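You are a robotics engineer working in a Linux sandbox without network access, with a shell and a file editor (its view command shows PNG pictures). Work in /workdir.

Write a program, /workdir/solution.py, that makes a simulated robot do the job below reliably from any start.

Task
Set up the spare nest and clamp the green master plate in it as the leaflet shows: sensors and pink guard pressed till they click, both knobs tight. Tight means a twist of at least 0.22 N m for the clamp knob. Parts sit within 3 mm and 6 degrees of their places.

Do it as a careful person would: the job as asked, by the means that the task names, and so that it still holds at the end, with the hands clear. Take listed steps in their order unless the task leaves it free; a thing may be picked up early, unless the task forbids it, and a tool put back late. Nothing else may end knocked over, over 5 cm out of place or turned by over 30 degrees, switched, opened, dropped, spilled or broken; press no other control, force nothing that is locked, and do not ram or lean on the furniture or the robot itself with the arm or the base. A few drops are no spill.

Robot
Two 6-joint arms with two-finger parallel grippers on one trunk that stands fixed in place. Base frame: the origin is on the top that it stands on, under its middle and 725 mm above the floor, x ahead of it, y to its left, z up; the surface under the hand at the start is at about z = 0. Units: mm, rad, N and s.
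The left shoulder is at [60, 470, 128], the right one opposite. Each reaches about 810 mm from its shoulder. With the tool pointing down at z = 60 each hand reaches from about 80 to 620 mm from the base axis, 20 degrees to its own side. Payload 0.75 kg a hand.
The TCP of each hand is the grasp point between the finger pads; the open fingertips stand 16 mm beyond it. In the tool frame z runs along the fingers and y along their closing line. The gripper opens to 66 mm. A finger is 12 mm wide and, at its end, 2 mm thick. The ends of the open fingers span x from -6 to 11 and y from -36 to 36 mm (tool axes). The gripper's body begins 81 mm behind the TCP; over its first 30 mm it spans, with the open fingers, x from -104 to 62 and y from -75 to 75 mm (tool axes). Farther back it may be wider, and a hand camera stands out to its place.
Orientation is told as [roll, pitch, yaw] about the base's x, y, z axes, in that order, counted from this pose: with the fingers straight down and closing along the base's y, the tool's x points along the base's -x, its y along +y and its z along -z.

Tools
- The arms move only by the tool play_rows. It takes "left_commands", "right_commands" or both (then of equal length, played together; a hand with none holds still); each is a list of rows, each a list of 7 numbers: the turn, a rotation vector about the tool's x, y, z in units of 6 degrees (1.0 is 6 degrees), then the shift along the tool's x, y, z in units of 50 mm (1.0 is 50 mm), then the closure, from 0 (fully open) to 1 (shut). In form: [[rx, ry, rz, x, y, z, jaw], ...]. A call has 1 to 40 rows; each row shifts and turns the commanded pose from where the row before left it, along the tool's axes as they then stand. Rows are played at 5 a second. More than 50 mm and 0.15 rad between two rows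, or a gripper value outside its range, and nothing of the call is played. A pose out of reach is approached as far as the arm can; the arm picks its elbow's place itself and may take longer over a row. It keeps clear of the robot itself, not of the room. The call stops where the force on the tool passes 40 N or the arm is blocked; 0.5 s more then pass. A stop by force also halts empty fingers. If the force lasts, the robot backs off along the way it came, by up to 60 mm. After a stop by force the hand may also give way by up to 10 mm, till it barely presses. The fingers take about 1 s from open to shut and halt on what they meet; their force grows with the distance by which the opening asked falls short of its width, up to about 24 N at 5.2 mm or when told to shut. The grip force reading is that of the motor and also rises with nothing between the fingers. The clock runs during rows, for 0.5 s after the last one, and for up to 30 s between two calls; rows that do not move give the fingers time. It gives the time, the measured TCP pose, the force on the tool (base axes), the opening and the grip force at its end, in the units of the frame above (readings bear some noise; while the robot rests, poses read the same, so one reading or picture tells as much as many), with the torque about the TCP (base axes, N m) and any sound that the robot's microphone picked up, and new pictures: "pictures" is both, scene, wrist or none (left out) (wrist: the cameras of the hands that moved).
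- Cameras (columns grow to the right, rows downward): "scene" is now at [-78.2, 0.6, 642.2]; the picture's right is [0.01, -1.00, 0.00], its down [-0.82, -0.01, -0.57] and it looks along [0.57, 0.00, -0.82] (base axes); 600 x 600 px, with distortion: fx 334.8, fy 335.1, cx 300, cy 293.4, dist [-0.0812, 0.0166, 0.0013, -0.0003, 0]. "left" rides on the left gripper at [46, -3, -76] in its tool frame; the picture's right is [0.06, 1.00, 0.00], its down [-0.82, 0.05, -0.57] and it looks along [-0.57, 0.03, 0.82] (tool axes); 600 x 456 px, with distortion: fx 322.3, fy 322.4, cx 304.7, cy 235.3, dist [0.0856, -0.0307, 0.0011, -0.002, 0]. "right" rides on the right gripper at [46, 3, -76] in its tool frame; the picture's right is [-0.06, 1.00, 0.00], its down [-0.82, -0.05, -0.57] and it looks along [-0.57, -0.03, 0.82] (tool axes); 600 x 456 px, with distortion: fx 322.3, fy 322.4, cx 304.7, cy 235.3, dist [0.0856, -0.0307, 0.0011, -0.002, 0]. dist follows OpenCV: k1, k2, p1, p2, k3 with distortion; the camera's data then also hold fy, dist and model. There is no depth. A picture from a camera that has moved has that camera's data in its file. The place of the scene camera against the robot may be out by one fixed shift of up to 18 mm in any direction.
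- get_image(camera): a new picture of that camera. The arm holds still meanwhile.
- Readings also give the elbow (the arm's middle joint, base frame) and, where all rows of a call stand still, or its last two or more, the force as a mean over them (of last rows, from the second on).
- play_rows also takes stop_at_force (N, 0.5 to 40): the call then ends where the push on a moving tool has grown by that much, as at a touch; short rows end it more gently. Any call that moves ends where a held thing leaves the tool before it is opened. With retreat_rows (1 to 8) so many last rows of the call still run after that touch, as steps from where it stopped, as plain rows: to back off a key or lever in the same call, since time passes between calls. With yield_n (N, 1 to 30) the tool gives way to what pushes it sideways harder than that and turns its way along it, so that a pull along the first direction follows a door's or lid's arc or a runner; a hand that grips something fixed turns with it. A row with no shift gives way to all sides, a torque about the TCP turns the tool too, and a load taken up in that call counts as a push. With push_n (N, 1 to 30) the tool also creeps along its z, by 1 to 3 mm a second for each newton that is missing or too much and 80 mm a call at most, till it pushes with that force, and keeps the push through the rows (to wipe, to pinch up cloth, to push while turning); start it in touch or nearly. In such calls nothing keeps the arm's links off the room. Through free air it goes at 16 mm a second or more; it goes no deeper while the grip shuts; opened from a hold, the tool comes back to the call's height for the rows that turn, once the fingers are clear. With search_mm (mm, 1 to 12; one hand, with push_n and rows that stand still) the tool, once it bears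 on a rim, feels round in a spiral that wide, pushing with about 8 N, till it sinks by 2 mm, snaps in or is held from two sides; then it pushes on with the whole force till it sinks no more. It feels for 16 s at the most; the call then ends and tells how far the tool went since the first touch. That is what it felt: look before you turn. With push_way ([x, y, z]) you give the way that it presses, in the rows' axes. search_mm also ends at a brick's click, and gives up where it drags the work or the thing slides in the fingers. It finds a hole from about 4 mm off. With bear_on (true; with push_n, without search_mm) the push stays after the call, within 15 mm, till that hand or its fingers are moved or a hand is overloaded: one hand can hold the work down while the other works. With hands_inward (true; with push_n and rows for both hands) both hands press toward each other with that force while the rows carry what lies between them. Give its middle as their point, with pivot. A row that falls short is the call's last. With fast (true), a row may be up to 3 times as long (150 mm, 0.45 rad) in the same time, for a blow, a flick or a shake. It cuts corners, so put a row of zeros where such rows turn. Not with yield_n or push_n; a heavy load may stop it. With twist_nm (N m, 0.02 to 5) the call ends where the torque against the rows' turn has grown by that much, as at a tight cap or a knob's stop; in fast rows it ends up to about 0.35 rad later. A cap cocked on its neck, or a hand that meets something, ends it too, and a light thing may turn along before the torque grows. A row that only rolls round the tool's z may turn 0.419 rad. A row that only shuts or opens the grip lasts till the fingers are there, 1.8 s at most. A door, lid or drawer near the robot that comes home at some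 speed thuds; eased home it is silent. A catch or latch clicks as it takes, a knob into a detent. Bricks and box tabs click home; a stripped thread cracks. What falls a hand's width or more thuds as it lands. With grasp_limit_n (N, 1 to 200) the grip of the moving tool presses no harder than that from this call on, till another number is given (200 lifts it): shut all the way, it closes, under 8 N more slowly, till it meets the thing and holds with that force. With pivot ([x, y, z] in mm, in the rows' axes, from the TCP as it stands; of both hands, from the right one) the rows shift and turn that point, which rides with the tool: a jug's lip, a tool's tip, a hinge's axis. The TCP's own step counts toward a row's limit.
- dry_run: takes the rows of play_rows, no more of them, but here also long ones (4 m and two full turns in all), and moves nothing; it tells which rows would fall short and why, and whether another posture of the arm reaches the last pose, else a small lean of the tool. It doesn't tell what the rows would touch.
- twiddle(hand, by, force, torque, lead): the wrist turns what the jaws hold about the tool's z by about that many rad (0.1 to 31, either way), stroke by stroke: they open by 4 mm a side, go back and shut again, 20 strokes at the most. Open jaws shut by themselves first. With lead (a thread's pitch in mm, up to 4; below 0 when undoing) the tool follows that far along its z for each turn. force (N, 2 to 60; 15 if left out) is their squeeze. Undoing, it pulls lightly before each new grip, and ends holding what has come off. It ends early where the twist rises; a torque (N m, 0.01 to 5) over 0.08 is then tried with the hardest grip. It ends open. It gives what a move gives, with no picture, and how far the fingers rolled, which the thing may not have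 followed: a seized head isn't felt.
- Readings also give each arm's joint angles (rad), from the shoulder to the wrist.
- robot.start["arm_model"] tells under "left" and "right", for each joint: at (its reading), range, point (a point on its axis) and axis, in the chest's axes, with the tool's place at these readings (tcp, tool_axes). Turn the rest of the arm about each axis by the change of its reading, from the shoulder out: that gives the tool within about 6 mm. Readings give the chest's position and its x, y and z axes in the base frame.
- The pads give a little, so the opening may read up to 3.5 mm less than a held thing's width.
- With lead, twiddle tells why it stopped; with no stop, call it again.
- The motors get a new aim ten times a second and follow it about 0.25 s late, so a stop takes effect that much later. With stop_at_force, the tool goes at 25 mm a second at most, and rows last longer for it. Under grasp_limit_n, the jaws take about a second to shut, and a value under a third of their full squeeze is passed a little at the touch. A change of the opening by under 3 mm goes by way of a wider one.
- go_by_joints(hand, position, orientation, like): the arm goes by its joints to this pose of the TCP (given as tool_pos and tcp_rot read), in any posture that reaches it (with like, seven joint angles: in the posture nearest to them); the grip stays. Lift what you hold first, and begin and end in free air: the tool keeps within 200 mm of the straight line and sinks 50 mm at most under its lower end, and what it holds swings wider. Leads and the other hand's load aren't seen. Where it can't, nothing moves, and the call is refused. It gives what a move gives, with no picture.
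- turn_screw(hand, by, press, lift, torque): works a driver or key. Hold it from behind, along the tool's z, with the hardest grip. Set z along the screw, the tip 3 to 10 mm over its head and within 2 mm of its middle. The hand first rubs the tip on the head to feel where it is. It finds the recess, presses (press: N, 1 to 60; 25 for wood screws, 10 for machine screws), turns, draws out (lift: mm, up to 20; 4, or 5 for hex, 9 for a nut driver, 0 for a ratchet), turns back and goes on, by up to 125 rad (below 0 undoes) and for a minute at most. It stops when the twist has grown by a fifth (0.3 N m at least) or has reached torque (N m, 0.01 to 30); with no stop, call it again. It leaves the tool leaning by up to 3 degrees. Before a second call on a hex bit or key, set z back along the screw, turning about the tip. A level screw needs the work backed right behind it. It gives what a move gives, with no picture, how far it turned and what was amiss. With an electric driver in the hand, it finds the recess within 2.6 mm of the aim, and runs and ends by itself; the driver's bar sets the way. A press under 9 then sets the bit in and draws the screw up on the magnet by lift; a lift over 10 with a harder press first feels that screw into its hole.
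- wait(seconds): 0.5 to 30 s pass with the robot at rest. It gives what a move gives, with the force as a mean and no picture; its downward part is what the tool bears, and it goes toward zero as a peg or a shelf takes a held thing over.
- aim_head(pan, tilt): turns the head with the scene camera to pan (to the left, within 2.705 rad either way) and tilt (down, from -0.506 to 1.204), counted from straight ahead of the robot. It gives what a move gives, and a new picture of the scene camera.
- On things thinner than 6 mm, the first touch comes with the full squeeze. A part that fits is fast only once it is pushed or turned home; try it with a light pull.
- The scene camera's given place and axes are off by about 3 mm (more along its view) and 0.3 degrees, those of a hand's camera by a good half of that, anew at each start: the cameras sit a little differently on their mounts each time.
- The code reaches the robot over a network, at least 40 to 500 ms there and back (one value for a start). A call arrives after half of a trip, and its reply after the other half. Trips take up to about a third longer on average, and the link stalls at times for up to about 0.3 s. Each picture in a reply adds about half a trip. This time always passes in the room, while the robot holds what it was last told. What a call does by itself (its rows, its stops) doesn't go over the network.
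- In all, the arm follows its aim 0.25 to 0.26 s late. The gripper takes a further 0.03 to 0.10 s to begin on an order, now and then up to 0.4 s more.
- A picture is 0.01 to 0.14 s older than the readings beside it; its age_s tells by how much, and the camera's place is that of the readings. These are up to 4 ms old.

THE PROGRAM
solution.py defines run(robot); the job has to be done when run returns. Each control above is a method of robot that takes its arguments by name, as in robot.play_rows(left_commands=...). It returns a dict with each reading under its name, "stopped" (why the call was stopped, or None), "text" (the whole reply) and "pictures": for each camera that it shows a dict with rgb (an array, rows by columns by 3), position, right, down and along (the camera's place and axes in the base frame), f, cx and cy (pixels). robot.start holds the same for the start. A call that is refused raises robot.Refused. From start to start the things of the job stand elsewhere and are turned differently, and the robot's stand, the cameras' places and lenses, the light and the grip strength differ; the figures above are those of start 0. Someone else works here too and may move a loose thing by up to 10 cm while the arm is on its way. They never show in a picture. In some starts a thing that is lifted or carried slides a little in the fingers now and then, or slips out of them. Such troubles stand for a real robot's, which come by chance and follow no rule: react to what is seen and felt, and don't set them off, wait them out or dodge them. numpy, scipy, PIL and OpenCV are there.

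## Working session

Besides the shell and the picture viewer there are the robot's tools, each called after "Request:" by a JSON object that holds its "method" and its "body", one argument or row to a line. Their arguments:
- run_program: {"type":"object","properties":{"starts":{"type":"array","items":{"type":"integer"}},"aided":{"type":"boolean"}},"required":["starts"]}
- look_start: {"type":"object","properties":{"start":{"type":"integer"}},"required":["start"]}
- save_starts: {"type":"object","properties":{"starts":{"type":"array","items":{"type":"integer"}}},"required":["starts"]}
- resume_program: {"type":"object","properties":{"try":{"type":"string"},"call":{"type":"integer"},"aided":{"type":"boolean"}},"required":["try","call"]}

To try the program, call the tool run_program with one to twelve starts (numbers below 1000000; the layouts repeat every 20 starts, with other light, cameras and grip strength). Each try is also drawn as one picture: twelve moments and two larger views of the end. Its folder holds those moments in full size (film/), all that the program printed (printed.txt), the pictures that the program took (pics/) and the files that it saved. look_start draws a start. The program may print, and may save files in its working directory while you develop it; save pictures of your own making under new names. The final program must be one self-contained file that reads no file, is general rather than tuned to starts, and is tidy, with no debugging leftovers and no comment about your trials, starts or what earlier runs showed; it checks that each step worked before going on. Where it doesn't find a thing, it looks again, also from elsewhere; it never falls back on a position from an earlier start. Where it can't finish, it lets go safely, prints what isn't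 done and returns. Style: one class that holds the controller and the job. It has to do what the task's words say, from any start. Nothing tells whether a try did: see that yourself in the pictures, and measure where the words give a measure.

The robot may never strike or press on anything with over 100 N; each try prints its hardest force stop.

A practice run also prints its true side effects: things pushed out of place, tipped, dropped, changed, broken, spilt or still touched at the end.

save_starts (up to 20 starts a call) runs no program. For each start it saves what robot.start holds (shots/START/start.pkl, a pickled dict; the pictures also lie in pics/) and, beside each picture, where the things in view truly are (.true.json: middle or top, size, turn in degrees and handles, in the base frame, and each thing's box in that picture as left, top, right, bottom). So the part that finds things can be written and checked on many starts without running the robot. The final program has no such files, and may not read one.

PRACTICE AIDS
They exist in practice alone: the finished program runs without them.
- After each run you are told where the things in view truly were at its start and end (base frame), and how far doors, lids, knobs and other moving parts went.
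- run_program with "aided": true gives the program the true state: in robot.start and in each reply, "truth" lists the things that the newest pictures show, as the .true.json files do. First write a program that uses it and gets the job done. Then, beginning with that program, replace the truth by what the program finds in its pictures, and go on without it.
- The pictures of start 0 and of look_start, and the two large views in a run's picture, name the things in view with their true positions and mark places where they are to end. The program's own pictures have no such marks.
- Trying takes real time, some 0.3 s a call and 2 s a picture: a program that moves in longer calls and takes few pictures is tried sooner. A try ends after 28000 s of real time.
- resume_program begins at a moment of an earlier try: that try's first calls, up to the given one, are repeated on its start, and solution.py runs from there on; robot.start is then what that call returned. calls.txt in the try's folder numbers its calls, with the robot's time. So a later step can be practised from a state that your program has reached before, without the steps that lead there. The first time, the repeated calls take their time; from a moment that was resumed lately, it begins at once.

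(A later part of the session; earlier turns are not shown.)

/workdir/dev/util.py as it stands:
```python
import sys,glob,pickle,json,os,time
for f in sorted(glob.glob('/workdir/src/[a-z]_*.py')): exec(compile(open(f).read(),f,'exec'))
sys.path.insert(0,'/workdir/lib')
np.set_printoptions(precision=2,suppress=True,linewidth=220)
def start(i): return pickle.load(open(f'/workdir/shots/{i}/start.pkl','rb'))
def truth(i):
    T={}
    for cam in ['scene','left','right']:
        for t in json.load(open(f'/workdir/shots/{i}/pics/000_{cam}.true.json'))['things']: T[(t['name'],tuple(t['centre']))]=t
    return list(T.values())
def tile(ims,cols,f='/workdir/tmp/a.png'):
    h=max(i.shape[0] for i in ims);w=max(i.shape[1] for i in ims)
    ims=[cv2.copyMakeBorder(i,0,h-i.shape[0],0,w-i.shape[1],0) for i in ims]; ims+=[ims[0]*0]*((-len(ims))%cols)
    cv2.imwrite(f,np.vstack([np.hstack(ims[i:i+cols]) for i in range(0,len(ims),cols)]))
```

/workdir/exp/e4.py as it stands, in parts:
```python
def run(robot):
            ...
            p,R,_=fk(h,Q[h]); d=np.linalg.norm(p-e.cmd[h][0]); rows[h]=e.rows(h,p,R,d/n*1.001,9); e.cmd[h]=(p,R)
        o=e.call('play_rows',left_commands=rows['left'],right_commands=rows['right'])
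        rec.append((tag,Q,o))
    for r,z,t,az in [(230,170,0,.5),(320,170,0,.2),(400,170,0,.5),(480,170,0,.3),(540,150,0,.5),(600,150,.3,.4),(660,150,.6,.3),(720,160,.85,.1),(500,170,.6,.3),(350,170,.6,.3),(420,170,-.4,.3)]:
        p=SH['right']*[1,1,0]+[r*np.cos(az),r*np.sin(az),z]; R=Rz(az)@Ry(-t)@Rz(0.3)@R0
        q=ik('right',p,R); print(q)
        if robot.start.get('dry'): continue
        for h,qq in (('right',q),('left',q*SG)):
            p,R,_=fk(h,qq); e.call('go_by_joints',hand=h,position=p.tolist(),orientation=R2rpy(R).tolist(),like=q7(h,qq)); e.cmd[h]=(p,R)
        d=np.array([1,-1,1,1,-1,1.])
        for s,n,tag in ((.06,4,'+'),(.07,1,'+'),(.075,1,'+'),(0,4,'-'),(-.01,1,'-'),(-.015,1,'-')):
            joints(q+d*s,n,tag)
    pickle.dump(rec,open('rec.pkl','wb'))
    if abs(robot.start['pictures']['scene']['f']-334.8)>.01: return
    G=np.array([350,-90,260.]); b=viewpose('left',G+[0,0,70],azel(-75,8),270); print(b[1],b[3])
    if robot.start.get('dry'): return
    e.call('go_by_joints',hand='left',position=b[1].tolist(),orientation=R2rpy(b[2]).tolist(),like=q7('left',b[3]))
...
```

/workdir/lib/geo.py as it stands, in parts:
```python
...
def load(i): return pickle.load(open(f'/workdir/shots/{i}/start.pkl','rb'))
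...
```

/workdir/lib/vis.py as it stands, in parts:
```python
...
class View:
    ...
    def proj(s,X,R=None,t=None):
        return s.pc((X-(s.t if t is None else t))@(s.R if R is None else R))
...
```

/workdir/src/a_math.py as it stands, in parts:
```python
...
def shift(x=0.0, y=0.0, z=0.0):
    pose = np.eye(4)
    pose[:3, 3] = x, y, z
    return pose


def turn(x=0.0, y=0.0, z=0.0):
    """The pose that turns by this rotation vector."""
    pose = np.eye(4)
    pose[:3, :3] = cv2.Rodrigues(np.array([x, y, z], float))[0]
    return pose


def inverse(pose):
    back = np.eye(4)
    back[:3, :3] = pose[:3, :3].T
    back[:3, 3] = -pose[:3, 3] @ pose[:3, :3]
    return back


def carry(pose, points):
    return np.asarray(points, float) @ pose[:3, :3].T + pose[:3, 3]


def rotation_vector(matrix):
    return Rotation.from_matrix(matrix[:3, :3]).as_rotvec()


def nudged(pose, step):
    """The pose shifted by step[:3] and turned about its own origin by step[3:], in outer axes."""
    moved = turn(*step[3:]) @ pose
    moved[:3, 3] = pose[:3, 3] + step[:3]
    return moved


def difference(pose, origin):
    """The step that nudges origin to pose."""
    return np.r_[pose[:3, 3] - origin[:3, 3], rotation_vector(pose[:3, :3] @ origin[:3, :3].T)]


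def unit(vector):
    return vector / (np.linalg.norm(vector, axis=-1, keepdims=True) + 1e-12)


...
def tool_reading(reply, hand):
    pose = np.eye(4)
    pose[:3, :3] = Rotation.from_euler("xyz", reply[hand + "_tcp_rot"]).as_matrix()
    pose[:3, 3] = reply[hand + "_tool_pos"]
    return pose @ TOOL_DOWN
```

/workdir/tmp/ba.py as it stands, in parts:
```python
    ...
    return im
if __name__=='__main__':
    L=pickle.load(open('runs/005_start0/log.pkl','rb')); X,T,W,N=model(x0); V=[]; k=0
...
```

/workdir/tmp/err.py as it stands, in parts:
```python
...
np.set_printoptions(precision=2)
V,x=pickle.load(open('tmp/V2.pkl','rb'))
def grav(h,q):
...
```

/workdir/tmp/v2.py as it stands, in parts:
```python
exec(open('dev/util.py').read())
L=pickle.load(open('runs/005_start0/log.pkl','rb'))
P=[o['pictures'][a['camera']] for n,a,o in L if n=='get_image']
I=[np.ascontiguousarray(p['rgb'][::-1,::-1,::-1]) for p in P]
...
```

View /workdir/tmp/a.png

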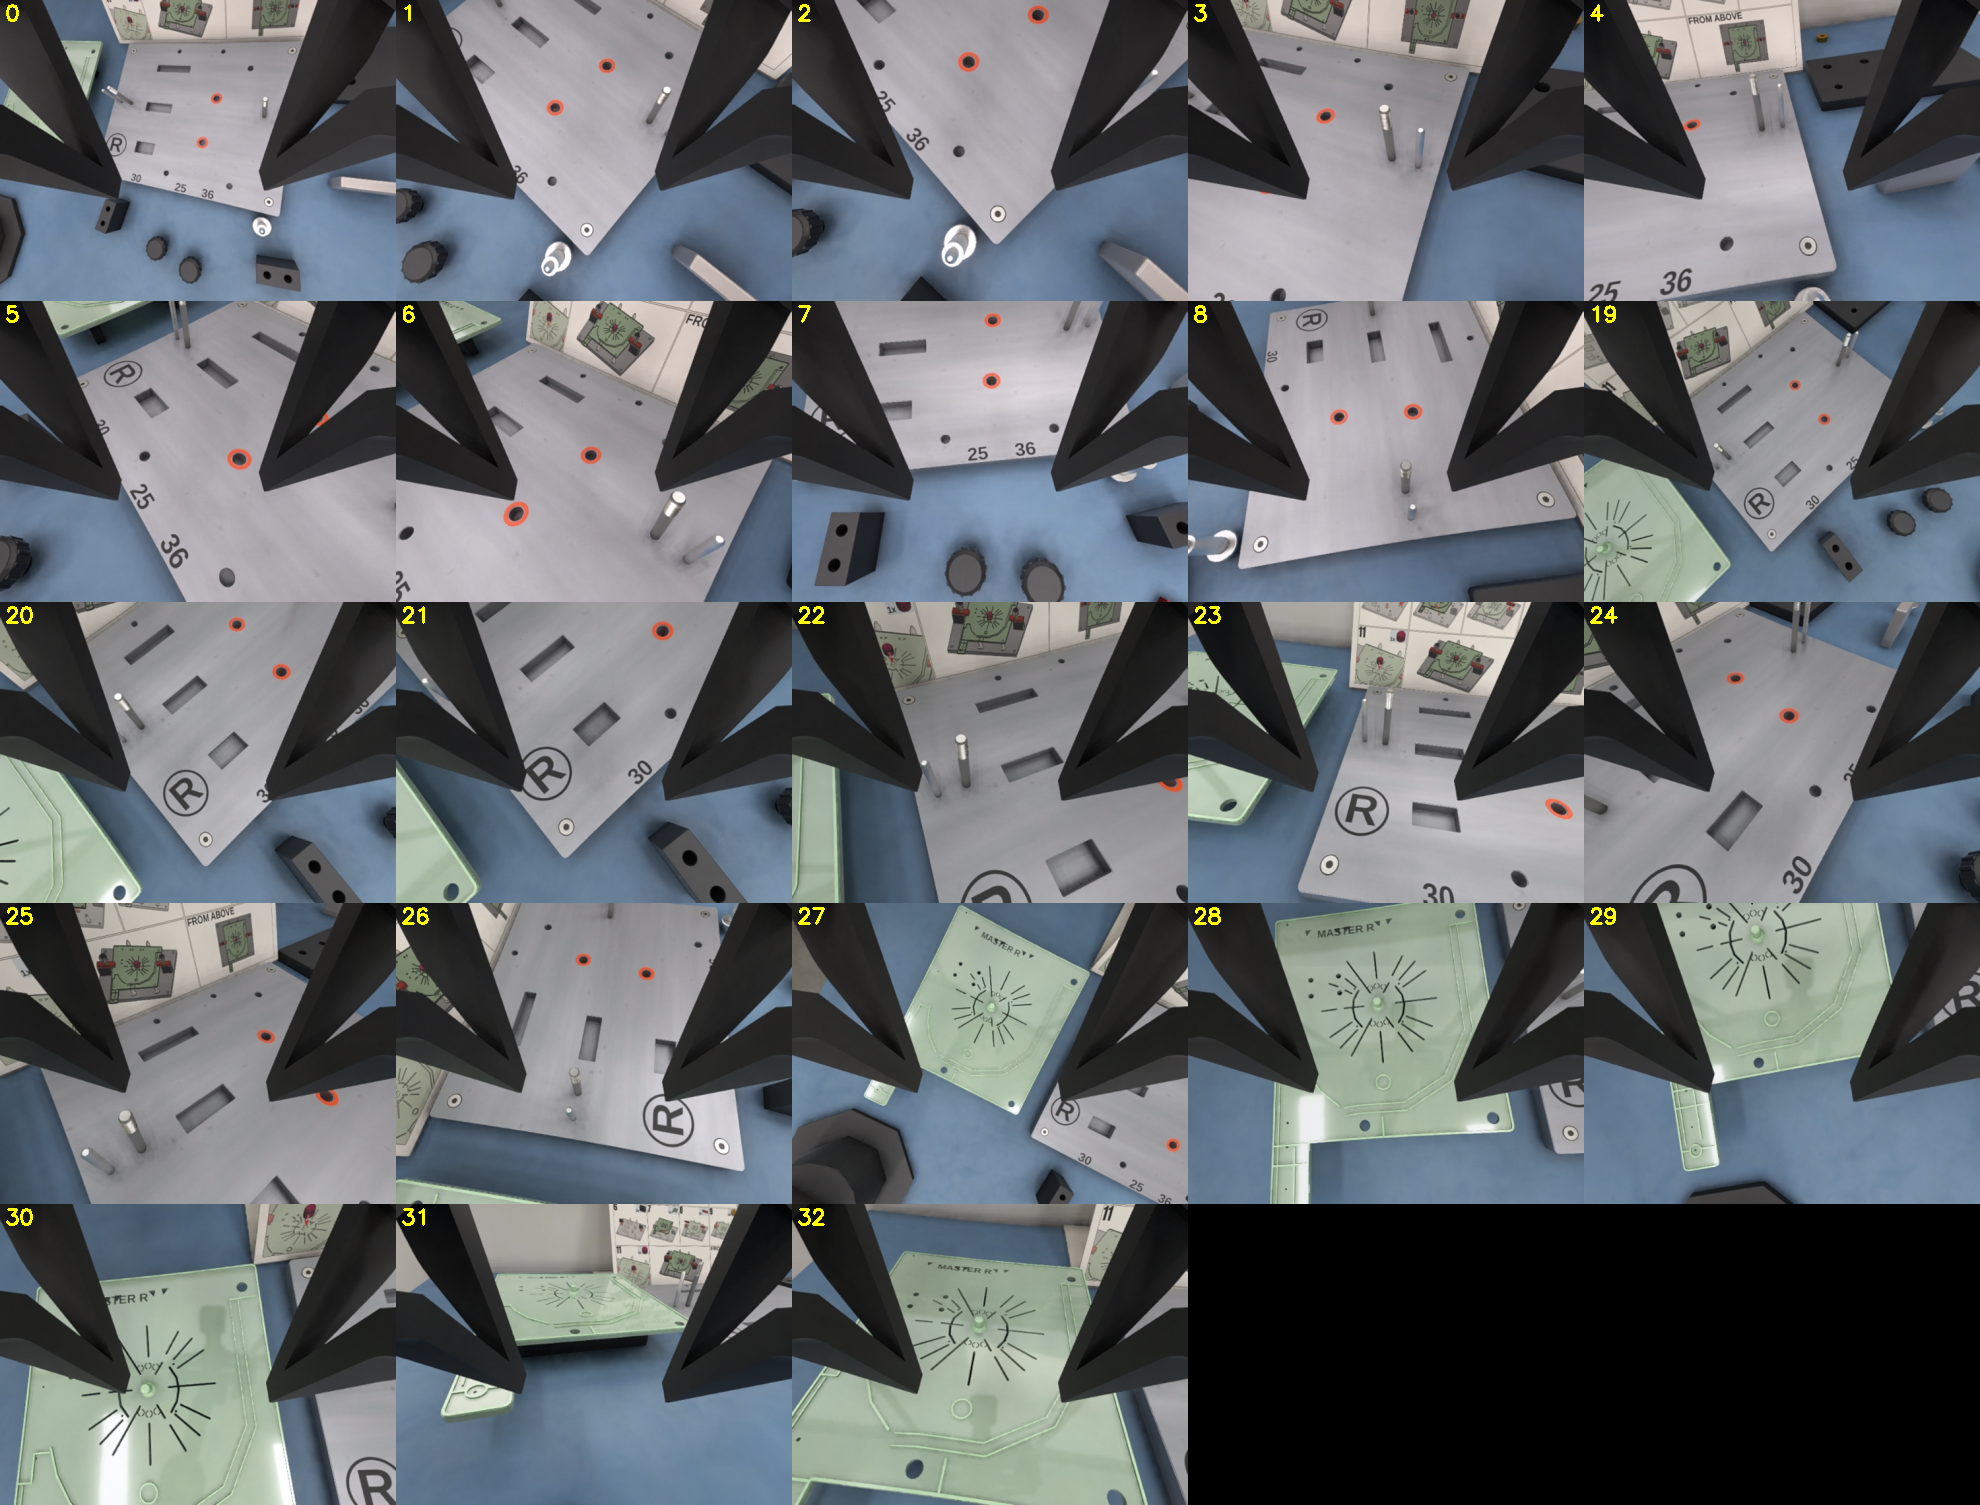

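```bash
cd /workdir && cat > tmp/elev.py <<'E'
exec(open('dev/util.py').read())
from vis import *
V,x=pickle.load(open('tmp/V2.pkl','rb'))
def elev(v,c,z0,z1,hw=16,S=8):
    d=np.array(c)-v.t[:2]; d/=np.linalg.norm(d); s=np.array([d[1],-d[0],0])
    zz,uu=np.meshgrid(np.arange(z1,z0,-1/S),np.arange(-hw,hw,1/S),indexing='ij')
    X=np.r_[c,0]+uu[...,None]*s+zz[...,None]*UP
    uv=v.proj(X).astype('f4'); im=cv2.remap(np.ascontiguousarray(v.rgb[...,::-1]),uv,None,cv2.INTER_CUBIC)
    for z in range(int(z0//5*5+5),int(z1),5):
        r=int((z1-z)*S); cv2.line(im,(0,r),(10,r),(0,255,255)); cv2.putText(im,str(z),(12,r+4),0,.4,(0,255,255))
    for u in range(-15,16,5): cv2.line(im,(int((u+hw)*S),0),(int((u+hw)*S),10),(0,255,255))
    el=np.degrees(np.arctan2(v.t[2]-z1,np.linalg.norm(np.array(c)-v.t[:2]))); cv2.putText(im,'el%d'%el,(150,30),0,.5,(0,255,255))
    return im
if __name__=='__main__':
    ims=[elev(V[i],(421,-87),5,105) for i in (3,4,6)]+[elev(V[i],(421,-112),5,105) for i in (3,4)]+[elev(V[i],(422,177),5,105) for i in (12,13)]+[elev(V[i],(422,202),5,105) for i in (13,)]
    tile(ims,8)
E
python tmp/elev.py
```

```text
(no output)
```

View /workdir/tmp/a.png

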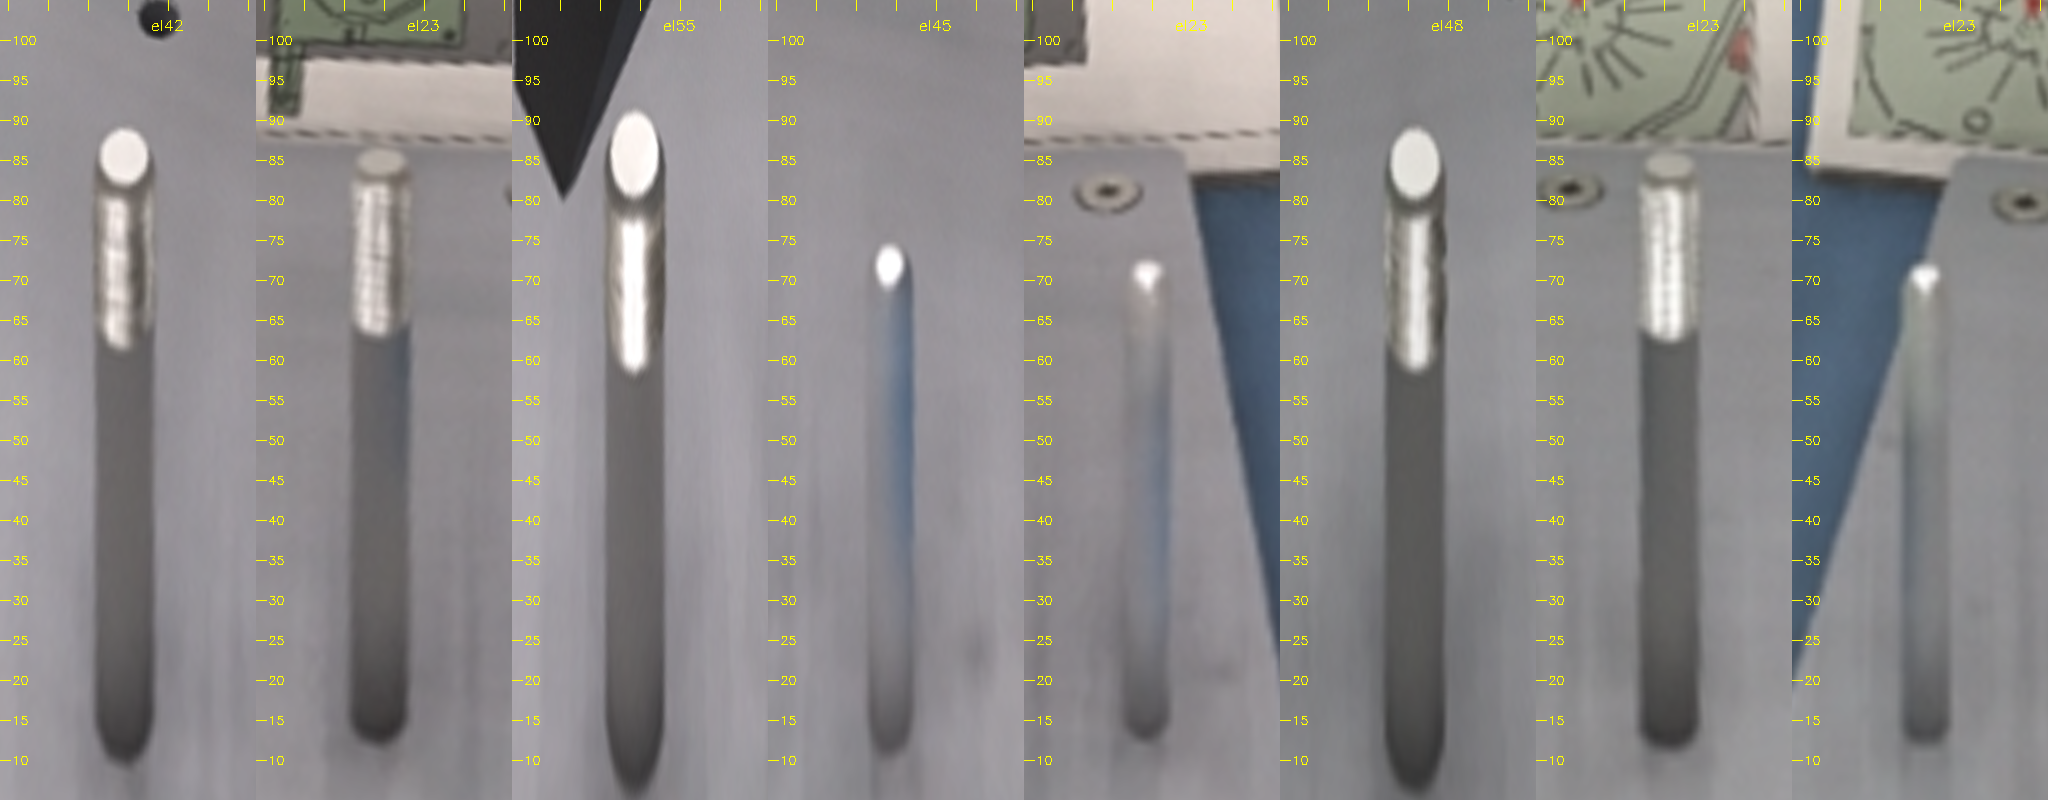

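```bash
cd /workdir && cat > src/b_shapes.py <<'E'
# ---------------------------------------------------------------------------- shapes
#
# A solid is a row (round, x, y, foot, top, a, b): an upright cone with the radii a and b at its
# foot and top, or a box with the half sides a and b. A crease is a sample of a visible edge:
# its point, its tangent, the normals of its two faces and the change of tone outward across it
# (zero where that depends on the light).

BRIGHTER, DARKER, LESS_RED, ANY_TONE = (1, 0, 0), (-1, 0, 0), (0, -1, 0), (0, 0, 0)


def creases(points, tangents, one_face, other_face, tone=ANY_TONE):
    return np.stack(np.broadcast_arrays(points, tangents, one_face, other_face, np.array(tone, float)), 1)


def spokes(count):
    angles = (np.arange(count) + 0.5) * 2 * np.pi / count
    return np.c_[np.cos(angles), np.sin(angles), np.zeros(count)]


def ring(x, y, z, radius, tone=ANY_TONE, face=UP):
    """A circle on a level face."""
    out = spokes(int(12 + 1.5 * radius))
    return creases([x, y, z] + radius * out, np.cross(UP, out), face, face, tone)


def line(start, end, one_face=UP, other_face=UP, tone=ANY_TONE, spacing=3.5):
    start, end = np.array(start, float), np.array(end, float)
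    count = int(np.clip(np.linalg.norm(end - start) / spacing, 2, 24))
    shares = (np.arange(count)[:, None] + 1) / (count + 1)
    return creases(start + shares * (end - start), unit(end - start), one_face, other_face, tone)


def corners(x, y, z, a, b):
    return np.array([[x - a, y - b, z], [x + a, y - b, z], [x + a, y + b, z], [x - a, y + b, z]], float)


def polygon(points, tone):
    """An anticlockwise outline on a top face."""
    return np.concatenate([line(a, b, tone=tone) for a, b in zip(points, np.roll(points, -1, 0))])


def shape_of(solids=(), marks=(), colour=None):
    solids = np.array(solids, float).reshape(-1, 7)
    return SimpleNamespace(solids=solids, creases=np.concatenate([np.zeros((0, 5, 3)), *marks]),
                           colours=[colour] * len(solids))


def joined(*shapes):
    return SimpleNamespace(solids=np.concatenate([shape.solids for shape in shapes]),
                           creases=np.concatenate([shape.creases for shape in shapes]),
                           colours=[colour for shape in shapes for colour in shape.colours])


def turned(profile, colour=None, x=0.0, y=0.0):
    """A turned body from its (radius, height) corners, foot first."""
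    profile = np.array([(0, profile[0][1]), *profile, (0, profile[-1][1])], float)
    slopes = unit(np.diff(profile, axis=0))
    rims = []
    for (radius, z), below, above in zip(profile[1:-1], slopes, slopes[1:]):
        if below @ above < 0.85:
            out = spokes(int(12 + 2 * radius))
            faces = [out * slope[1] - UP * slope[0] for slope in (below, above)]
            rims.append(creases([x, y, z] + radius * out, np.cross(UP, out), *faces))
    cones = [(1, x, y, z0, z1, r0, r1) for (r0, z0), (r1, z1) in zip(profile, profile[1:]) if z1 > z0]
    return shape_of(cones, rims, colour)


def box(length, width, height, colour=None, x=0.0, y=0.0, z=0.0):
    foot, edges = corners(x, y, z, length / 2, width / 2), []
    sides = np.array([[0, -1, 0], [1, 0, 0], [0, 1, 0], [-1, 0, 0]], float)
    for i, (a, b) in enumerate(zip(foot, np.roll(foot, -1, 0))):
        edges += [line(a, b, sides[i], -UP), line(a + height * UP, b + height * UP, sides[i], UP),
                  line(a, a + height * UP, sides[i], sides[i - 1])]
    return shape_of([(0, x, y, z, z + height, length / 2, width / 2)], edges, colour)


def bores(height, *holes):
    """The mouths of holes (x, radius) that go right through."""
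    return shape_of(marks=[ring(x, 0, z, radius, face=face)
                           for x, radius in holes for z, face in ((height, UP), (0, -UP))])


def distance(shape, points):
    """How far points (in the shape's axes) lie outside the shape; negative inside."""
    is_round, x, y, foot, top, a, b = shape.solids.T
    dx, dy, z = np.abs(points[..., :1] - x), np.abs(points[..., 1:2] - y), points[..., 2:]
    radius = a + (b - a) * np.clip((z - foot) / (top - foot), 0, 1)
    gaps = np.stack([np.where(is_round, np.hypot(dx, dy) - radius, dx - a),
                     np.where(is_round, -np.inf, dy - b), np.maximum(foot - z, z - top)])
    return (np.linalg.norm(np.maximum(gaps, 0), axis=0) + np.minimum(gaps.max(0), 0)).min(-1)


def hull_points(solid):
    is_round, x, y, foot, top, a, b = solid
    if is_round:
        return np.r_[[x, y, foot] + a * spokes(16), [x, y, top] + b * spokes(16)]
    return np.r_[corners(x, y, foot, a, b), corners(x, y, top, a, b)]


def extreme_points(shape):
    return np.concatenate([hull_points(solid) for solid in shape.solids])


def limbs(shape, eye):
    """The lines along which the round solids turn out of sight."""
    lines = []
    for _, x, y, foot, top, a, b in shape.solids[(shape.solids[:, 0] > 0) & (shape.solids[:, 4] > shape.solids[:, 3] + 4)]:
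        grazing = (a + (b - a) * (eye[2] - foot) / (top - foot)) / (np.hypot(eye[0] - x, eye[1] - y) + 1e-9)
        if abs(grazing) < 0.95:
            for angle in np.arctan2(eye[1] - y, eye[0] - x) + np.arccos(grazing) * np.array([-1, 1]):
                out = np.array([np.cos(angle), np.sin(angle), 0])
                ends = [x, y, foot] + a * out, [x, y, top] + b * out
                lines.append(line(*ends, unit(eye - ends[0]), unit(eye - ends[0]), spacing=2.5))
    return lines


# ---------------------------------------------------------------------------- the kit

NEST_TOP, NEST_FLOOR = 15.0, 5.0
SOCKETS = [(34.7, -44.8), (-49.9, -34.9)]
POCKETS = {"long block": (89.2, 54.6, 7.2, 35.9), "medium block": (6.6, 67.6, 9.2, 28.0),
           "short block": (-76.9, 77.5, 11.2, 20.1)}
PIN_HOLES = [(-115.65, 21.3), (-115.65, -95.1), (94.0, -95.1)]
POST_HOLES = [(126.5, 49.6), (126.5, -39.9)]
STUD_X, STUD_Y, DOWEL_Y, STUD_TOP = 9.5, 132.0, 157.0, 85.0


def nest_shape():
    marks = [polygon(corners(-0.4, 0, NEST_TOP, 144.2, 174.2), DARKER),
             ring(-79.9, 142.1, NEST_TOP, 21.75, DARKER), ring(-79.9, 142.1, NEST_TOP, 23.75, BRIGHTER)]
    marks += [polygon(corners(x, y, NEST_TOP, a, b), BRIGHTER) for x, y, a, b in POCKETS.values()]
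    marks += [ring(x, y, NEST_TOP, 10.1, LESS_RED) for x, y in SOCKETS]
    marks += [ring(x, y, NEST_TOP, 4.95, BRIGHTER) for x, y in PIN_HOLES]
    marks += [ring(x, y, NEST_TOP, 3.7, BRIGHTER) for x, y in POST_HOLES]
    marks += [ring(x, y, NEST_TOP, radius, tone) for x, y, _ in corners(0, 0, 0, 126.65, 157.2)
              for radius, tone in ((2.2, BRIGHTER), (5.8, DARKER))]
    studs = [turned([(3.75, NEST_TOP), (3.75, STUD_TOP - 0.8), (3.0, STUD_TOP)], "grey", STUD_X, side * STUD_Y)
             for side in (-1, 1)]
    dowels = [shape_of([(1, STUD_X, side * DOWEL_Y, NEST_TOP, 71.5, 2.8, 2.8)], colour="grey") for side in (-1, 1)]
    return joined(shape_of([(0, 0, 0, 0, NEST_TOP, 144.5, 174.5)], marks, "grey"), *studs, *dowels)


NEST = nest_shape()
SHAPES = {
    "sensor": joined(turned([(5, 0), (5, 10), (8.5, 10), (8.5, 15)], "steel"), turned([(8, 15), (8, 45)], "orange")),
    "long block": box(72, 14, 50, "grey"),
    "medium block": box(56, 18, 50, "grey"),
    "short block": box(40, 22, 50, "grey"),
    "pin": turned([(4.5, 0), (4.5, 10), (13.5, 10), (13.5, 13), (7.5, 13), (7.5, 50), (4.5, 50), (4.5, 53), (2, 58.5)], "steel"),
    "post": turned([(3.4, 0), (3.4, 10), (8, 10), (8, 55), (3.5, 71)], "white"),
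    "pillar": joined(box(53, 24, 43, "black"), bores(43, (-12.5, 4.5), (12.5, 4.5))),
    "finger": joined(box(71, 22, 10, "red"), bores(10, (0, 4.5), (25, 3.5))),
    "collar": joined(turned([(11, 0), (11, 9)], "brass"), bores(9, (0, 4.4))),
    "knob": turned([(8, 0), (8, 12), (17, 12), (17, 23), (14, 26)], "black"),
    "guard": turned([(13, 0), (13, 20)], "pink"),
}


E
cat > src/c_vision.py <<'E'
# ---------------------------------------------------------------------------- cameras

TONE_AXES = np.array([[1 / 3, 0.45, -0.25], [1 / 3, 0.0, 0.5], [1 / 3, -0.45, -0.25]], np.float32)


def camera_pose(picture):
    pose = shift(*picture["position"])
    pose[:3, :3] = Rotation.from_matrix(np.array([picture[axis] for axis in ("right", "down", "along")]).T).as_matrix()
    return pose


def view_of(picture, pose):
    """A picture as brightness, redness and greenness, with its camera and a mask of usable pixels."""
    rgb = np.asarray(picture["rgb"], np.float32)
    free = np.zeros(rgb.shape[:2], np.float32)
    free[2:-2, 2:-2] = 1
    return SimpleNamespace(rgb=rgb, tones=rgb @ TONE_AXES, free=free, pose=pose, lens=np.array(picture["dist"], float),
                           focal=np.array([picture["f"], picture["fy"]]), centre=np.array([picture["cx"], picture["cy"]]))


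def project(view, points):
    seen = (np.asarray(points, float) - view.pose[:3, 3]) @ view.pose[:3, :3]
    depth = np.maximum(seen[..., 2], 1.0)
    x, y = seen[..., 0] / depth, seen[..., 1] / depth
    spread = np.minimum(x * x + y * y, 2.0)
    k1, k2, p1, p2, _ = view.lens
    scale = 1 + spread * (k1 + k2 * spread) + 2 * (p1 * np.clip(y, -2, 2) + p2 * np.clip(x, -2, 2))
    return np.clip(np.stack([x * scale + p2 * spread, y * scale + p1 * spread], -1) * view.focal + view.centre, -9000, 9000)


def rays(view, pixels):
    matrix = np.r_[np.c_[np.diag(view.focal), view.centre], [[0, 0, 1]]]
    flat = cv2.undistortPoints(np.array(pixels, float).reshape(-1, 1, 2), matrix, view.lens)[:, 0]
    return np.c_[flat, np.ones(len(flat))] @ view.pose[:3, :3].T


def at_height(view, pixels, z):
    ways = rays(view, pixels)
    return view.pose[:3, 3] + ways * ((z - view.pose[2, 3]) / np.minimum(ways[:, 2], -1e-3))[:, None]


def sample(image, pixels):
    flat = pixels.reshape(-1, 2).astype(np.float32)
    padded = np.resize(flat, (len(flat) // 1000 + 1, 1000, 2))
    values = cv2.remap(image, padded, None, cv2.INTER_LINEAR, borderMode=cv2.BORDER_REPLICATE)
    return values.reshape(-1, *image.shape[2:])[:len(flat)].reshape(*pixels.shape[:-1], *image.shape[2:])


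def paint_hull(image, pixels, value):
    cv2.fillConvexPoly(image, cv2.convexHull(np.round(pixels * 8).astype(np.int32)), value, shift=3)


def pixels_and_normals(view, points, tangents):
    pixels = project(view, points)
    along = unit(project(view, points + 0.2 * tangents) - pixels)
    return pixels, np.stack([-along[..., 1], along[..., 0]], -1)


# ---------------------------------------------------------------------------- fitting shapes to edges


def outline(view, shape, pose, others=()):
    """The creases of the shape that the view should show, past itself and the other things."""
    eye = carry(inverse(pose), view.pose[:3, 3])
    edges = np.concatenate([shape.creases, *limbs(shape, eye)])
    ways = unit(eye - edges[:, 0])
    shown = np.maximum((edges[:, 2] * ways).sum(1), (edges[:, 3] * ways).sum(1)) > 0.05
    shown &= sample(view.free, project(view, carry(pose, edges[:, 0]))) > 0.99
    edges, ways = edges[shown], ways[shown]
    sight = edges[:, None, 0] + ways[:, None] * np.geomspace(1, 90, 22)[:, None]
    shown = distance(shape, sight).min(1) > -0.2 if len(shape.solids) else np.ones(len(edges), bool)
    for other in others:
        shown &= distance(other.shape, carry(inverse(other.pose) @ pose, sight[:, 4:])).min(1) > 1.0
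    return edges[shown]


def tone_step(change, tones):
    """The size of a change of tone, counted along the expected one where that is known."""
    return np.where(tones.any(-1), (change * tones).sum(-1), np.linalg.norm(change, axis=-1))


def best_poses(view, edges, poses, blur, count=1):
    """Of many candidate poses, those whose outline lies best on the picture's edges."""
    tones = cv2.GaussianBlur(view.tones, (0, 0), blur)
    scores = []
    for batch in np.array_split(poses, len(poses) * len(edges) // 100000 + 1):
        points, tangents = (np.einsum("kij,nj->kni", batch[:, :3, :3], edges[:, i]) for i in (0, 1))
        pixels, normals = pixels_and_normals(view, points + batch[:, None, :3, 3], tangents)
        outer, inner = sample(tones, pixels + blur * normals), sample(tones, pixels - blur * normals)
        steps = tone_step(outer - inner, edges[:, 4]) / (np.maximum(outer, inner)[..., 0] + 20)
        scores.append((np.tanh(steps / 0.12) * sample(view.free, pixels)).sum(1))
    return poses[np.argsort(-np.concatenate(scores))[:count]]


def match_edges(view, edges, pose, reach):
    """For each crease, the nearest strong edge across it: its pixel, normal and whether there is one."""
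    pixels, normals = pixels_and_normals(view, carry(pose, edges[:, 0]), edges[:, 1] @ pose[:3, :3].T)
    offsets = np.arange(-reach - 1, reach + 1.01, 0.5)
    across = pixels[:, None] + normals[:, None] * offsets[:, None]
    aside = 0.7 * normals[:, None, ::-1] * [1, -1]
    profile = (sample(view.tones, across + aside) + sample(view.tones, across - aside)) / 2
    steps = tone_step(profile[:, 2:] - profile[:, :-2], edges[:, None, 4]) / (profile[..., :1].mean(1) + 20)
    peaks = (steps[:, 1:-1] >= steps[:, :-2]) & (steps[:, 1:-1] > steps[:, 2:])
    merit = peaks * np.sqrt(np.maximum(steps[:, 1:-1], 0)) * np.exp(-0.5 * (offsets[2:-2] / reach) ** 2)
    best, rows = merit.argmax(1), np.arange(len(edges))
    before, peak, after = (steps[rows, best + i] for i in range(3))
    offset = offsets[best + 2] + 0.25 * np.clip((before - after) / np.minimum(before - 2 * peak + after, -1e-6), -1, 1)
    found = peaks[rows, best] & (peak > 0.025) & (sample(view.free, across[:, [0, -1]]).min(1) > 0.99)
    return pixels + normals * offset[:, None], normals, found


def fit_shape(views, shape, expected, spread, pivot, others=(), start=None, reaches=(5, 3, 2, 1.5)):
    """Moves the shape onto the edges in the views, held to the expected pose by the given spread.

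    Gives the pose, the share and number of creases that lie on an edge, and the covariance of
    the step about the pivot (a point in outer axes).
    """
    spread = np.asarray(spread, float)
    origin = shift(*pivot)
    local = inverse(origin) @ expected
    step = np.zeros(6) if start is None else difference(start @ inverse(local), origin)
    pose = nudged(origin, step) @ local
    probes = np.diag([0.1] * 3 + [0.001] * 3)
    for reach in reaches:
        matches = []
        for view in views:
            edges = outline(view, shape, pose, others)
            matches.append((view, edges[:, 0], *match_edges(view, edges, pose, reach)))
        found = np.concatenate([match[4] for match in matches])

        def misses(trial):
            trial_pose = nudged(origin, trial) @ local
            return np.concatenate([((project(view, carry(trial_pose, points)) - pixels) * normals).sum(1)
                                   for view, points, pixels, normals, _ in matches])

        miss = misses(step)
        slopes = np.array([(misses(step + probe) - miss) / probe.max() for probe in probes]).T
        for width in reach * np.array([0.7, 0.5, 0.35, 0.3]):
            weighted = slopes.T * found / (1 + (miss / width) ** 2) ** 2
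            information = weighted @ slopes + np.diag(spread ** -2)
            change = -np.linalg.solve(information, weighted @ miss + step / spread ** 2)
            step, miss = step + change, miss + slopes @ change
        pose = nudged(origin, step) @ local
    on_edge = int((found & (np.abs(miss) < 0.8)).sum())
    return SimpleNamespace(pose=pose, share=on_edge / max(len(found), 1), count=on_edge, step=step,
                           covariance=np.linalg.inv(information))


def poses_around(pose, pivot, *ranges):
    """The pose nudged about the pivot by every combination of the six ranges of steps."""
    steps = np.stack(np.meshgrid(*ranges), -1).reshape(-1, 6)
    moves = np.tile(np.eye(4), (len(steps), 1, 1))
    moves[:, :3, :3] = Rotation.from_rotvec(steps[:, 3:]).as_matrix()
    moves[:, :3, 3] = pivot + steps[:, :3]
    return moves @ shift(*-pivot) @ pose


def span(limit, spacing):
    return np.arange(-round(limit / spacing), round(limit / spacing) + 1) * spacing


E
cat >> dev/util.py <<'E'
def draw(view,items,scale=1,crop=None,pad=25):
    im=np.ascontiguousarray(view.rgb[...,::-1]).astype('u1'); o=np.zeros(2)
    if crop is not None:
        c=project(view,crop[0]); r=crop[1]; o=np.round(c-r)
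        im=cv2.warpAffine(im,np.array([[scale,0,-o[0]*scale],[0,scale,-o[1]*scale]],float),(int(2*r*scale),)*2,flags=cv2.INTER_CUBIC)
    elif scale!=1: im=cv2.warpAffine(im,np.array([[scale,0,0],[0,scale,0]],float),(int(im.shape[1]*scale),int(im.shape[0]*scale)),flags=cv2.INTER_LINEAR)
    for k,(shape,pose) in enumerate(items):
        e=outline(view,shape,pose)
        for u in project(view,carry(pose,e[:,0])): cv2.circle(im,tuple(np.round((u-o)*scale*8).astype(int)),6,[(0,255,0),(0,255,255),(255,0,255)][k%3],-1,cv2.LINE_AA,3)
    return np.ascontiguousarray(im[::-1,::-1]) if view.rgb.shape[0]<600 else im
def label(im,t): return cv2.putText(im,str(t),(4,14),0,.45,(0,255,255),1,cv2.LINE_AA)
E
cat > tmp/t1.py <<'E'
exec(open('dev/util.py').read())
# scene: find nest in all starts
ims=[]
for i in range(20):
    S=start(i); p=S['pictures']['scene']; v=view_of(p,camera_pose(p)); t0=time.time()
    g=shift(410,20,0); e=outline(v,NEST,g)
    c=best_poses(v,e,poses_around(g,g[:3,3],span(70,7),span(140,7),[0],[0],[0],span(.3,.05)),3,1)[0]
    c=best_poses(v,e,poses_around(c,c[:3,3],span(6,2),span(6,2),span(16,8),[0],[0],span(.04,.02)),1.2,1)[0]
    f=fit_shape([v],NEST,c@shift(z=-c[2,3]),[30,30,12,.006,.006,.1],c[:3,3],start=c,reaches=(3,2,1.5,1.5))
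    print(i,f.pose[:3,3],np.degrees(rotation_vector(f.pose)),round(f.share,2),f.count,np.sqrt(np.diag(f.covariance))[:3],round(time.time()-t0,1))
    if i in(0,4,13,16): ims.append(draw(v,[(NEST,f.pose)],3,(f.pose[:3,3],100)))
tile(ims,2)
E
python tmp/t1.py
```

```text
0 [412.23  44.91  -0.23] [ 0.1  -0.03 -0.13] 0.89 772 [0.52 0.16 0.65] 11.5
1 [402.75  63.04   1.19] [ 0.17 -0.04  0.07] 0.88 767 [0.63 0.21 0.82] 14.8
2 [386.89  43.59   1.05] [-0.14 -0.07  0.27] 0.91 794 [0.5  0.16 0.65] 15.1
3 [413.86  56.37  10.45] [ 0.06 -0.22  0.14] 0.9 779 [0.6  0.18 0.72] 13.4
4 [399.71 -14.25   1.15] [-0.1  -0.09  0.18] 0.9 782 [0.57 0.17 0.74] 12.8
5 [406.42  38.62   7.24] [-0.1  -0.32 -0.08] 0.89 769 [0.58 0.17 0.72] 11.5
6 [393.92  55.49   7.25] [-0.11 -0.29 -0.01] 0.89 774 [0.61 0.19 0.74] 10.8
7 [413.68  44.05   1.83] [-0.   -0.24  0.06] 0.9 777 [0.6  0.18 0.72] 11.1
8 [416.92  50.38   3.8 ] [-0.03 -0.31  0.27] 0.91 789 [0.53 0.16 0.64] 11.9
9 [411.7   49.58  -1.52] [-0.02 -0.05  0.33] 0.88 757 [0.67 0.2  0.84] 10.6
10 [393.56  42.81   7.5 ] [ 0.04 -0.18  0.16] 0.92 798 [0.53 0.16 0.67] 10.9
11 [399.77  39.63   0.11] [ 0.04 -0.01 -0.13] 0.93 804 [0.51 0.15 0.64] 10.4
12 [393.74  48.13   2.44] [ 0.18 -0.32 -0.09] 0.87 757 [0.55 0.17 0.68] 10.2
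13 [397.25  61.85   1.15] [ 0.1   0.   -0.07] 0.85 732 [0.55 0.18 0.7 ] 10.4
14 [410.48  54.9    8.24] [0.12 0.03 0.27] 0.9 778 [0.56 0.18 0.72] 10.7
15 [411.61  41.24   3.94] [-0.13 -0.2  -0.22] 0.92 793 [0.5  0.15 0.61] 10.6
16 [388.29  49.21  -1.07] [-0.16 -0.13  0.14] 0.9 778 [0.49 0.15 0.62] 10.3
17 [406.98  54.35   4.49] [-0.06 -0.05  0.28] 0.91 785 [0.53 0.16 0.66] 10.7
18 [389.44  43.37  10.61] [ 0.03 -0.17  0.12] 0.91 787 [0.56 0.18 0.75] 10.7
19 [401.71  37.1    3.87] [-0.22  0.06  0.18] 0.91 790 [0.48 0.15 0.62] 11.0
```

```bash
cd /workdir && python - <<'E'
import re
s=open('src/c_vision.py').read()
old=s[s.index('def best_poses'):s.index('def match_edges')]
new='''def best_poses(view, edges, poses, blur, count=1):
    """Of many candidate poses, those whose outline lies best on the picture's edges."""
    tones = cv2.GaussianBlur(view.tones, (0, 0), blur)
    edges = edges[::len(edges) // 130 + 1].astype(np.float32)
    scores = []
    for batch in np.array_split(poses.astype(np.float32), len(poses) // 300 + 1):
        points, tangents = (edges[:, i] @ batch[:, :3, :3].transpose(0, 2, 1) for i in (0, 1))
        pixels, normals = pixels_and_normals(view, points + batch[:, None, :3, 3], tangents)
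        outer, inner = sample(tones, pixels + blur * normals), sample(tones, pixels - blur * normals)
        steps = tone_step(outer - inner, edges[:, 4]) / (np.maximum(outer[..., 0], inner[..., 0]) + 20)
        scores.append((np.tanh(steps / 0.12) * sample(view.free, pixels)).sum(1))
    return poses[np.argsort(-np.concatenate(scores))[:count]]


'''
s=s.replace(old,new)
old=s[s.index('def project'):s.index('def rays')]
new='''def project(view, points):
    pose = view.pose.astype(points.dtype)
    seen = (points - pose[:3, 3]) @ pose[:3, :3]
    depth = np.maximum(seen[..., 2], 1.0)
    x, y = np.clip(seen[..., 0] / depth, -5, 5), np.clip(seen[..., 1] / depth, -5, 5)
    spread = np.minimum(x * x + y * y, 2.0)
    (k1, k2, p1, p2, _), (fx, fy), (cx, cy) = view.lens.tolist(), view.focal.tolist(), view.centre.tolist()
    scale = 1 + spread * (k1 + k2 * spread) + 2 * (p1 * y + p2 * x)
    return np.stack([(x * scale + p2 * spread) * fx + cx, (y * scale + p1 * spread) * fy + cy], -1)


'''
s=s.replace(old,new)
open('src/c_vision.py','w').write(s)
E
cat > src/e_gripper.py <<'E'
# ---------------------------------------------------------------------------- the gripper

FINGERTIP = 16.5
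# Cross-sections (z, x from, x to, y from, y to) in tool axes; a finger's y counts from its pad.
FINGER_SECTIONS = [(FINGERTIP, -3, 8, 0, 3), (-6, -12, 16, 1, 12), (-42, -28, 28, 3, 27), (-66, -28, 28, 3, 27)]
BODY_SECTIONS = [[(-66, -25, 25, -75, 75), (-95, -25, 25, -75, 75)], [(-68, 25, 62, -15, 15), (-100, 25, 62, -15, 15)],
                 [(-88, -104, -25, -28, 28), (-135, -104, -25, -28, 28)], [(-95, -40, 40, -35, 35), (-240, -40, 40, -35, 35)]]


def skin(near, far, spacing):
    """Points on the surface between two cross-sections."""
    def filled(low, high):
        return np.linspace(low, high, int(np.max(np.abs(np.subtract(high, low))) / spacing) + 2)

    points = []
    for layer, (z, x0, x1, y0, y1) in enumerate(filled(near, far)):
        grid = np.stack(np.meshgrid(filled(x0, x1), filled(y0, y1), [z]), -1)[:, :, 0]
        points += [grid.reshape(-1, 3)] if layer == 0 else [grid[0], grid[-1], grid[1:-1, 0], grid[1:-1, -1]]
    return np.concatenate(points)


FINGER_POINTS = np.concatenate([skin(near, far, spacing) for near, far, spacing
                                in zip(FINGER_SECTIONS, FINGER_SECTIONS[1:], (5, 9, 12))])
BODY_POINTS = np.concatenate([skin(near, far, spacing) for (near, far), spacing in zip(BODY_SECTIONS, (12, 12, 14, 25))])


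def both_fingers(points, opening):
    outward = points + [0, opening / 2, 0]
    return outward, outward * [1, -1, 1]


def gripper_points(opening):
    return np.concatenate([*both_fingers(FINGER_POINTS, opening), BODY_POINTS])


def mask_fingers(view, tool, opening):
    blocked = np.zeros(view.free.shape, np.uint8)
    for finger in both_fingers(FINGER_POINTS[FINGER_POINTS[:, 2] > -50], opening):
        paint_hull(blocked, project(view, carry(tool, finger)), 1)
    view.free[cv2.dilate(blocked, np.ones((7, 7), np.uint8)) > 0] = 0


def reaching(shoulder, point, lean=0.0, roll=0.0):
    """The tool at the point, pointing down and leaning away from the shoulder."""
    bearing = np.arctan2(point[1] - shoulder[1], point[0] - shoulder[0])
    return shift(*point) @ turn(z=bearing) @ turn(y=-lean) @ TOOL_DOWN @ turn(z=roll)


def clearance(points, things):
    """The least distance from the points to any of the things, as far as it is under 40 mm."""
    least = 40.0
    for thing in things:
        local = carry(inverse(thing.pose), points)
        low, high = thing.shape.bounds
        near = ((local > low - least) & (local < high + least)).all(1)
        if near.any():
            least = min(least, distance(thing.shape, local[near]).min())
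    return least


E
python - <<'E'
s=open('/workdir/src/b_shapes.py').read()
old=s[s.index('def shape_of'):s.index('def turned')]
new='''def hull_points(solid):
    is_round, x, y, foot, top, a, b = solid
    if is_round:
        return np.r_[[x, y, foot] + a * spokes(16), [x, y, top] + b * spokes(16)]
    return np.r_[corners(x, y, foot, a, b), corners(x, y, top, a, b)]


def shape_of(solids=(), marks=(), colour=None):
    solids = np.array(solids, float).reshape(-1, 7)
    hull = np.concatenate([np.zeros((0, 3)), *map(hull_points, solids)])
    return SimpleNamespace(solids=solids, creases=np.concatenate([np.zeros((0, 5, 3)), *marks]), hull=hull,
                           bounds=(hull.min(0, initial=np.inf), hull.max(0, initial=-np.inf)),
                           colours=[colour] * len(solids))


def joined(*shapes):
    whole = shape_of(np.concatenate([shape.solids for shape in shapes]), [shape.creases for shape in shapes])
    whole.colours = [colour for shape in shapes for colour in shape.colours]
    return whole


'''
s=s.replace(old,new)
a=s.rindex('def hull_points'); b=s.index('def limbs'); s=s[:a]+s[b:]
open('/workdir/src/b_shapes.py','w').write(s)
E
cd /workdir; python - <<'E'
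exec(open('dev/util.py').read())
print(len(FINGER_POINTS),len(BODY_POINTS))
S=start(0); print(S['arm_model']['right']); print(S.keys())
L=pickle.load(open('runs/005_start0/log.pkl','rb'))
print((cv2.imread('runs/005_start0/pics/002_right.png')[...,::-1]==L[2][2]['pictures']['right']['rgb']).all())
print(open('runs/005_start0/calls.txt').read()[:600])
for h in HANDS:
    for i in range(4):
        S=start(i); print(difference(inverse(tool_reading(S,h))@camera_pose(S['pictures'][h]),np.eye(4))*[1,1,1,100,100,100])
E
```

```text
241 488
{'at': [0.61575, -0.29164, 0.0, 1.39399, -0.00244, 2.04692, 0.61505], 'range': [[-3.05433, 3.05433], [-1.81514, 1.22173], [0.0, 0.0], [0.03491, 3.10669], [-3.05433, 3.05433], [-1.8326, 2.19911], [-3.05433, 3.05433]], 'point': [[60.0, -470.0, -48.0], [60.0, -470.0, 0.0], [60.0, -470.0, 0.0], [36.2, -486.9, 304.5], [181.8, -383.8, 394.8], [254.7, -332.3, 439.9], [254.2, -332.9, 335.2]], 'axis': [[0.0, 0.0, 1.0], [-0.5776, 0.8164, 0.0], [0.0, 0.0, 0.0], [-0.5776, 0.8164, 0.0], [0.7284, 0.5153, 0.4515], [-0.5766, 0.817, -0.0022], [-0.0051, -0.0063, -1.0]], 'slides': [False, False, False, False, False, False, False], 'tcp': [253.8, -333.5, 240.2], 'tool_axes': [[-1.0, 0.0012, 0.0043], [0.0012, 1.0, -0.0063], [-0.0043, -0.0063, -1.0]]}
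dict_keys(['stopped', 'text', 'time_s', 'left_tool_pos', 'left_tcp_rot', 'left_contact_force', 'left_torque', 'left_grip_width', 'left_grasp_force', 'left_joint angles', 'left_elbow', 'right_tool_pos', 'right_tcp_rot', 'right_contact_force', 'right_torque', 'right_grip_width', 'right_grasp_force', 'right_joint angles', 'right_elbow', 'chest position', 'chest axes', 'head pan, tilt', 'pictures', 'arm_model'])
True
1 2.0 s go_by_joints
2 2.3 s get_image
3 3.9 s go_by_joints
4 4.2 s get_image
5 5.4 s go_by_joints
6 6.8 s play_rows
7 7.0 s get_image
8 8.2 s play_rows
9 9.6 s go_by_joints
10 10.8 s play_rows
11 11.0 s get_image
12 12.3 s play_rows
13 13.9 s go_by_joints
14 15.1 s play_rows
15 15.3 s get_image
16 16.4 s play_rows
17 18.3 s go_by_joints
18 19.7 s play_rows
19 20.0 s get_image
20 21.3 s play_rows
21 22.5 s go_by_joints
22 23.8 s play_rows
23 24.0 s get_image
24 25.1 s play_rows
25 27.0 s go_by_joints
26 27.9 s play_rows
27 28.3 s get_image
28 29.4 s play_rows
29 31.8 s go_by_joints
30 32.7 s p
[ 45.44   2.78 -76.19 -46.92 -49.72 157.43]
[ 46.68   3.3  -76.18 -46.8  -49.54 157.36]
[ 47.23   2.02 -75.78 -46.93 -49.68 157.4 ]
[ 45.83   3.26 -75.89 -46.88 -49.78 157.53]
[ 47.09  -1.35 -76.18 -49.   -46.33 146.01]
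[ 47.39  -3.45 -75.98 -48.93 -46.18 145.87]
[ 45.36  -3.1  -76.05 -48.95 -46.07 146.06]
[ 47.12  -2.06 -76.14 -49.02 -46.19 145.93]
```

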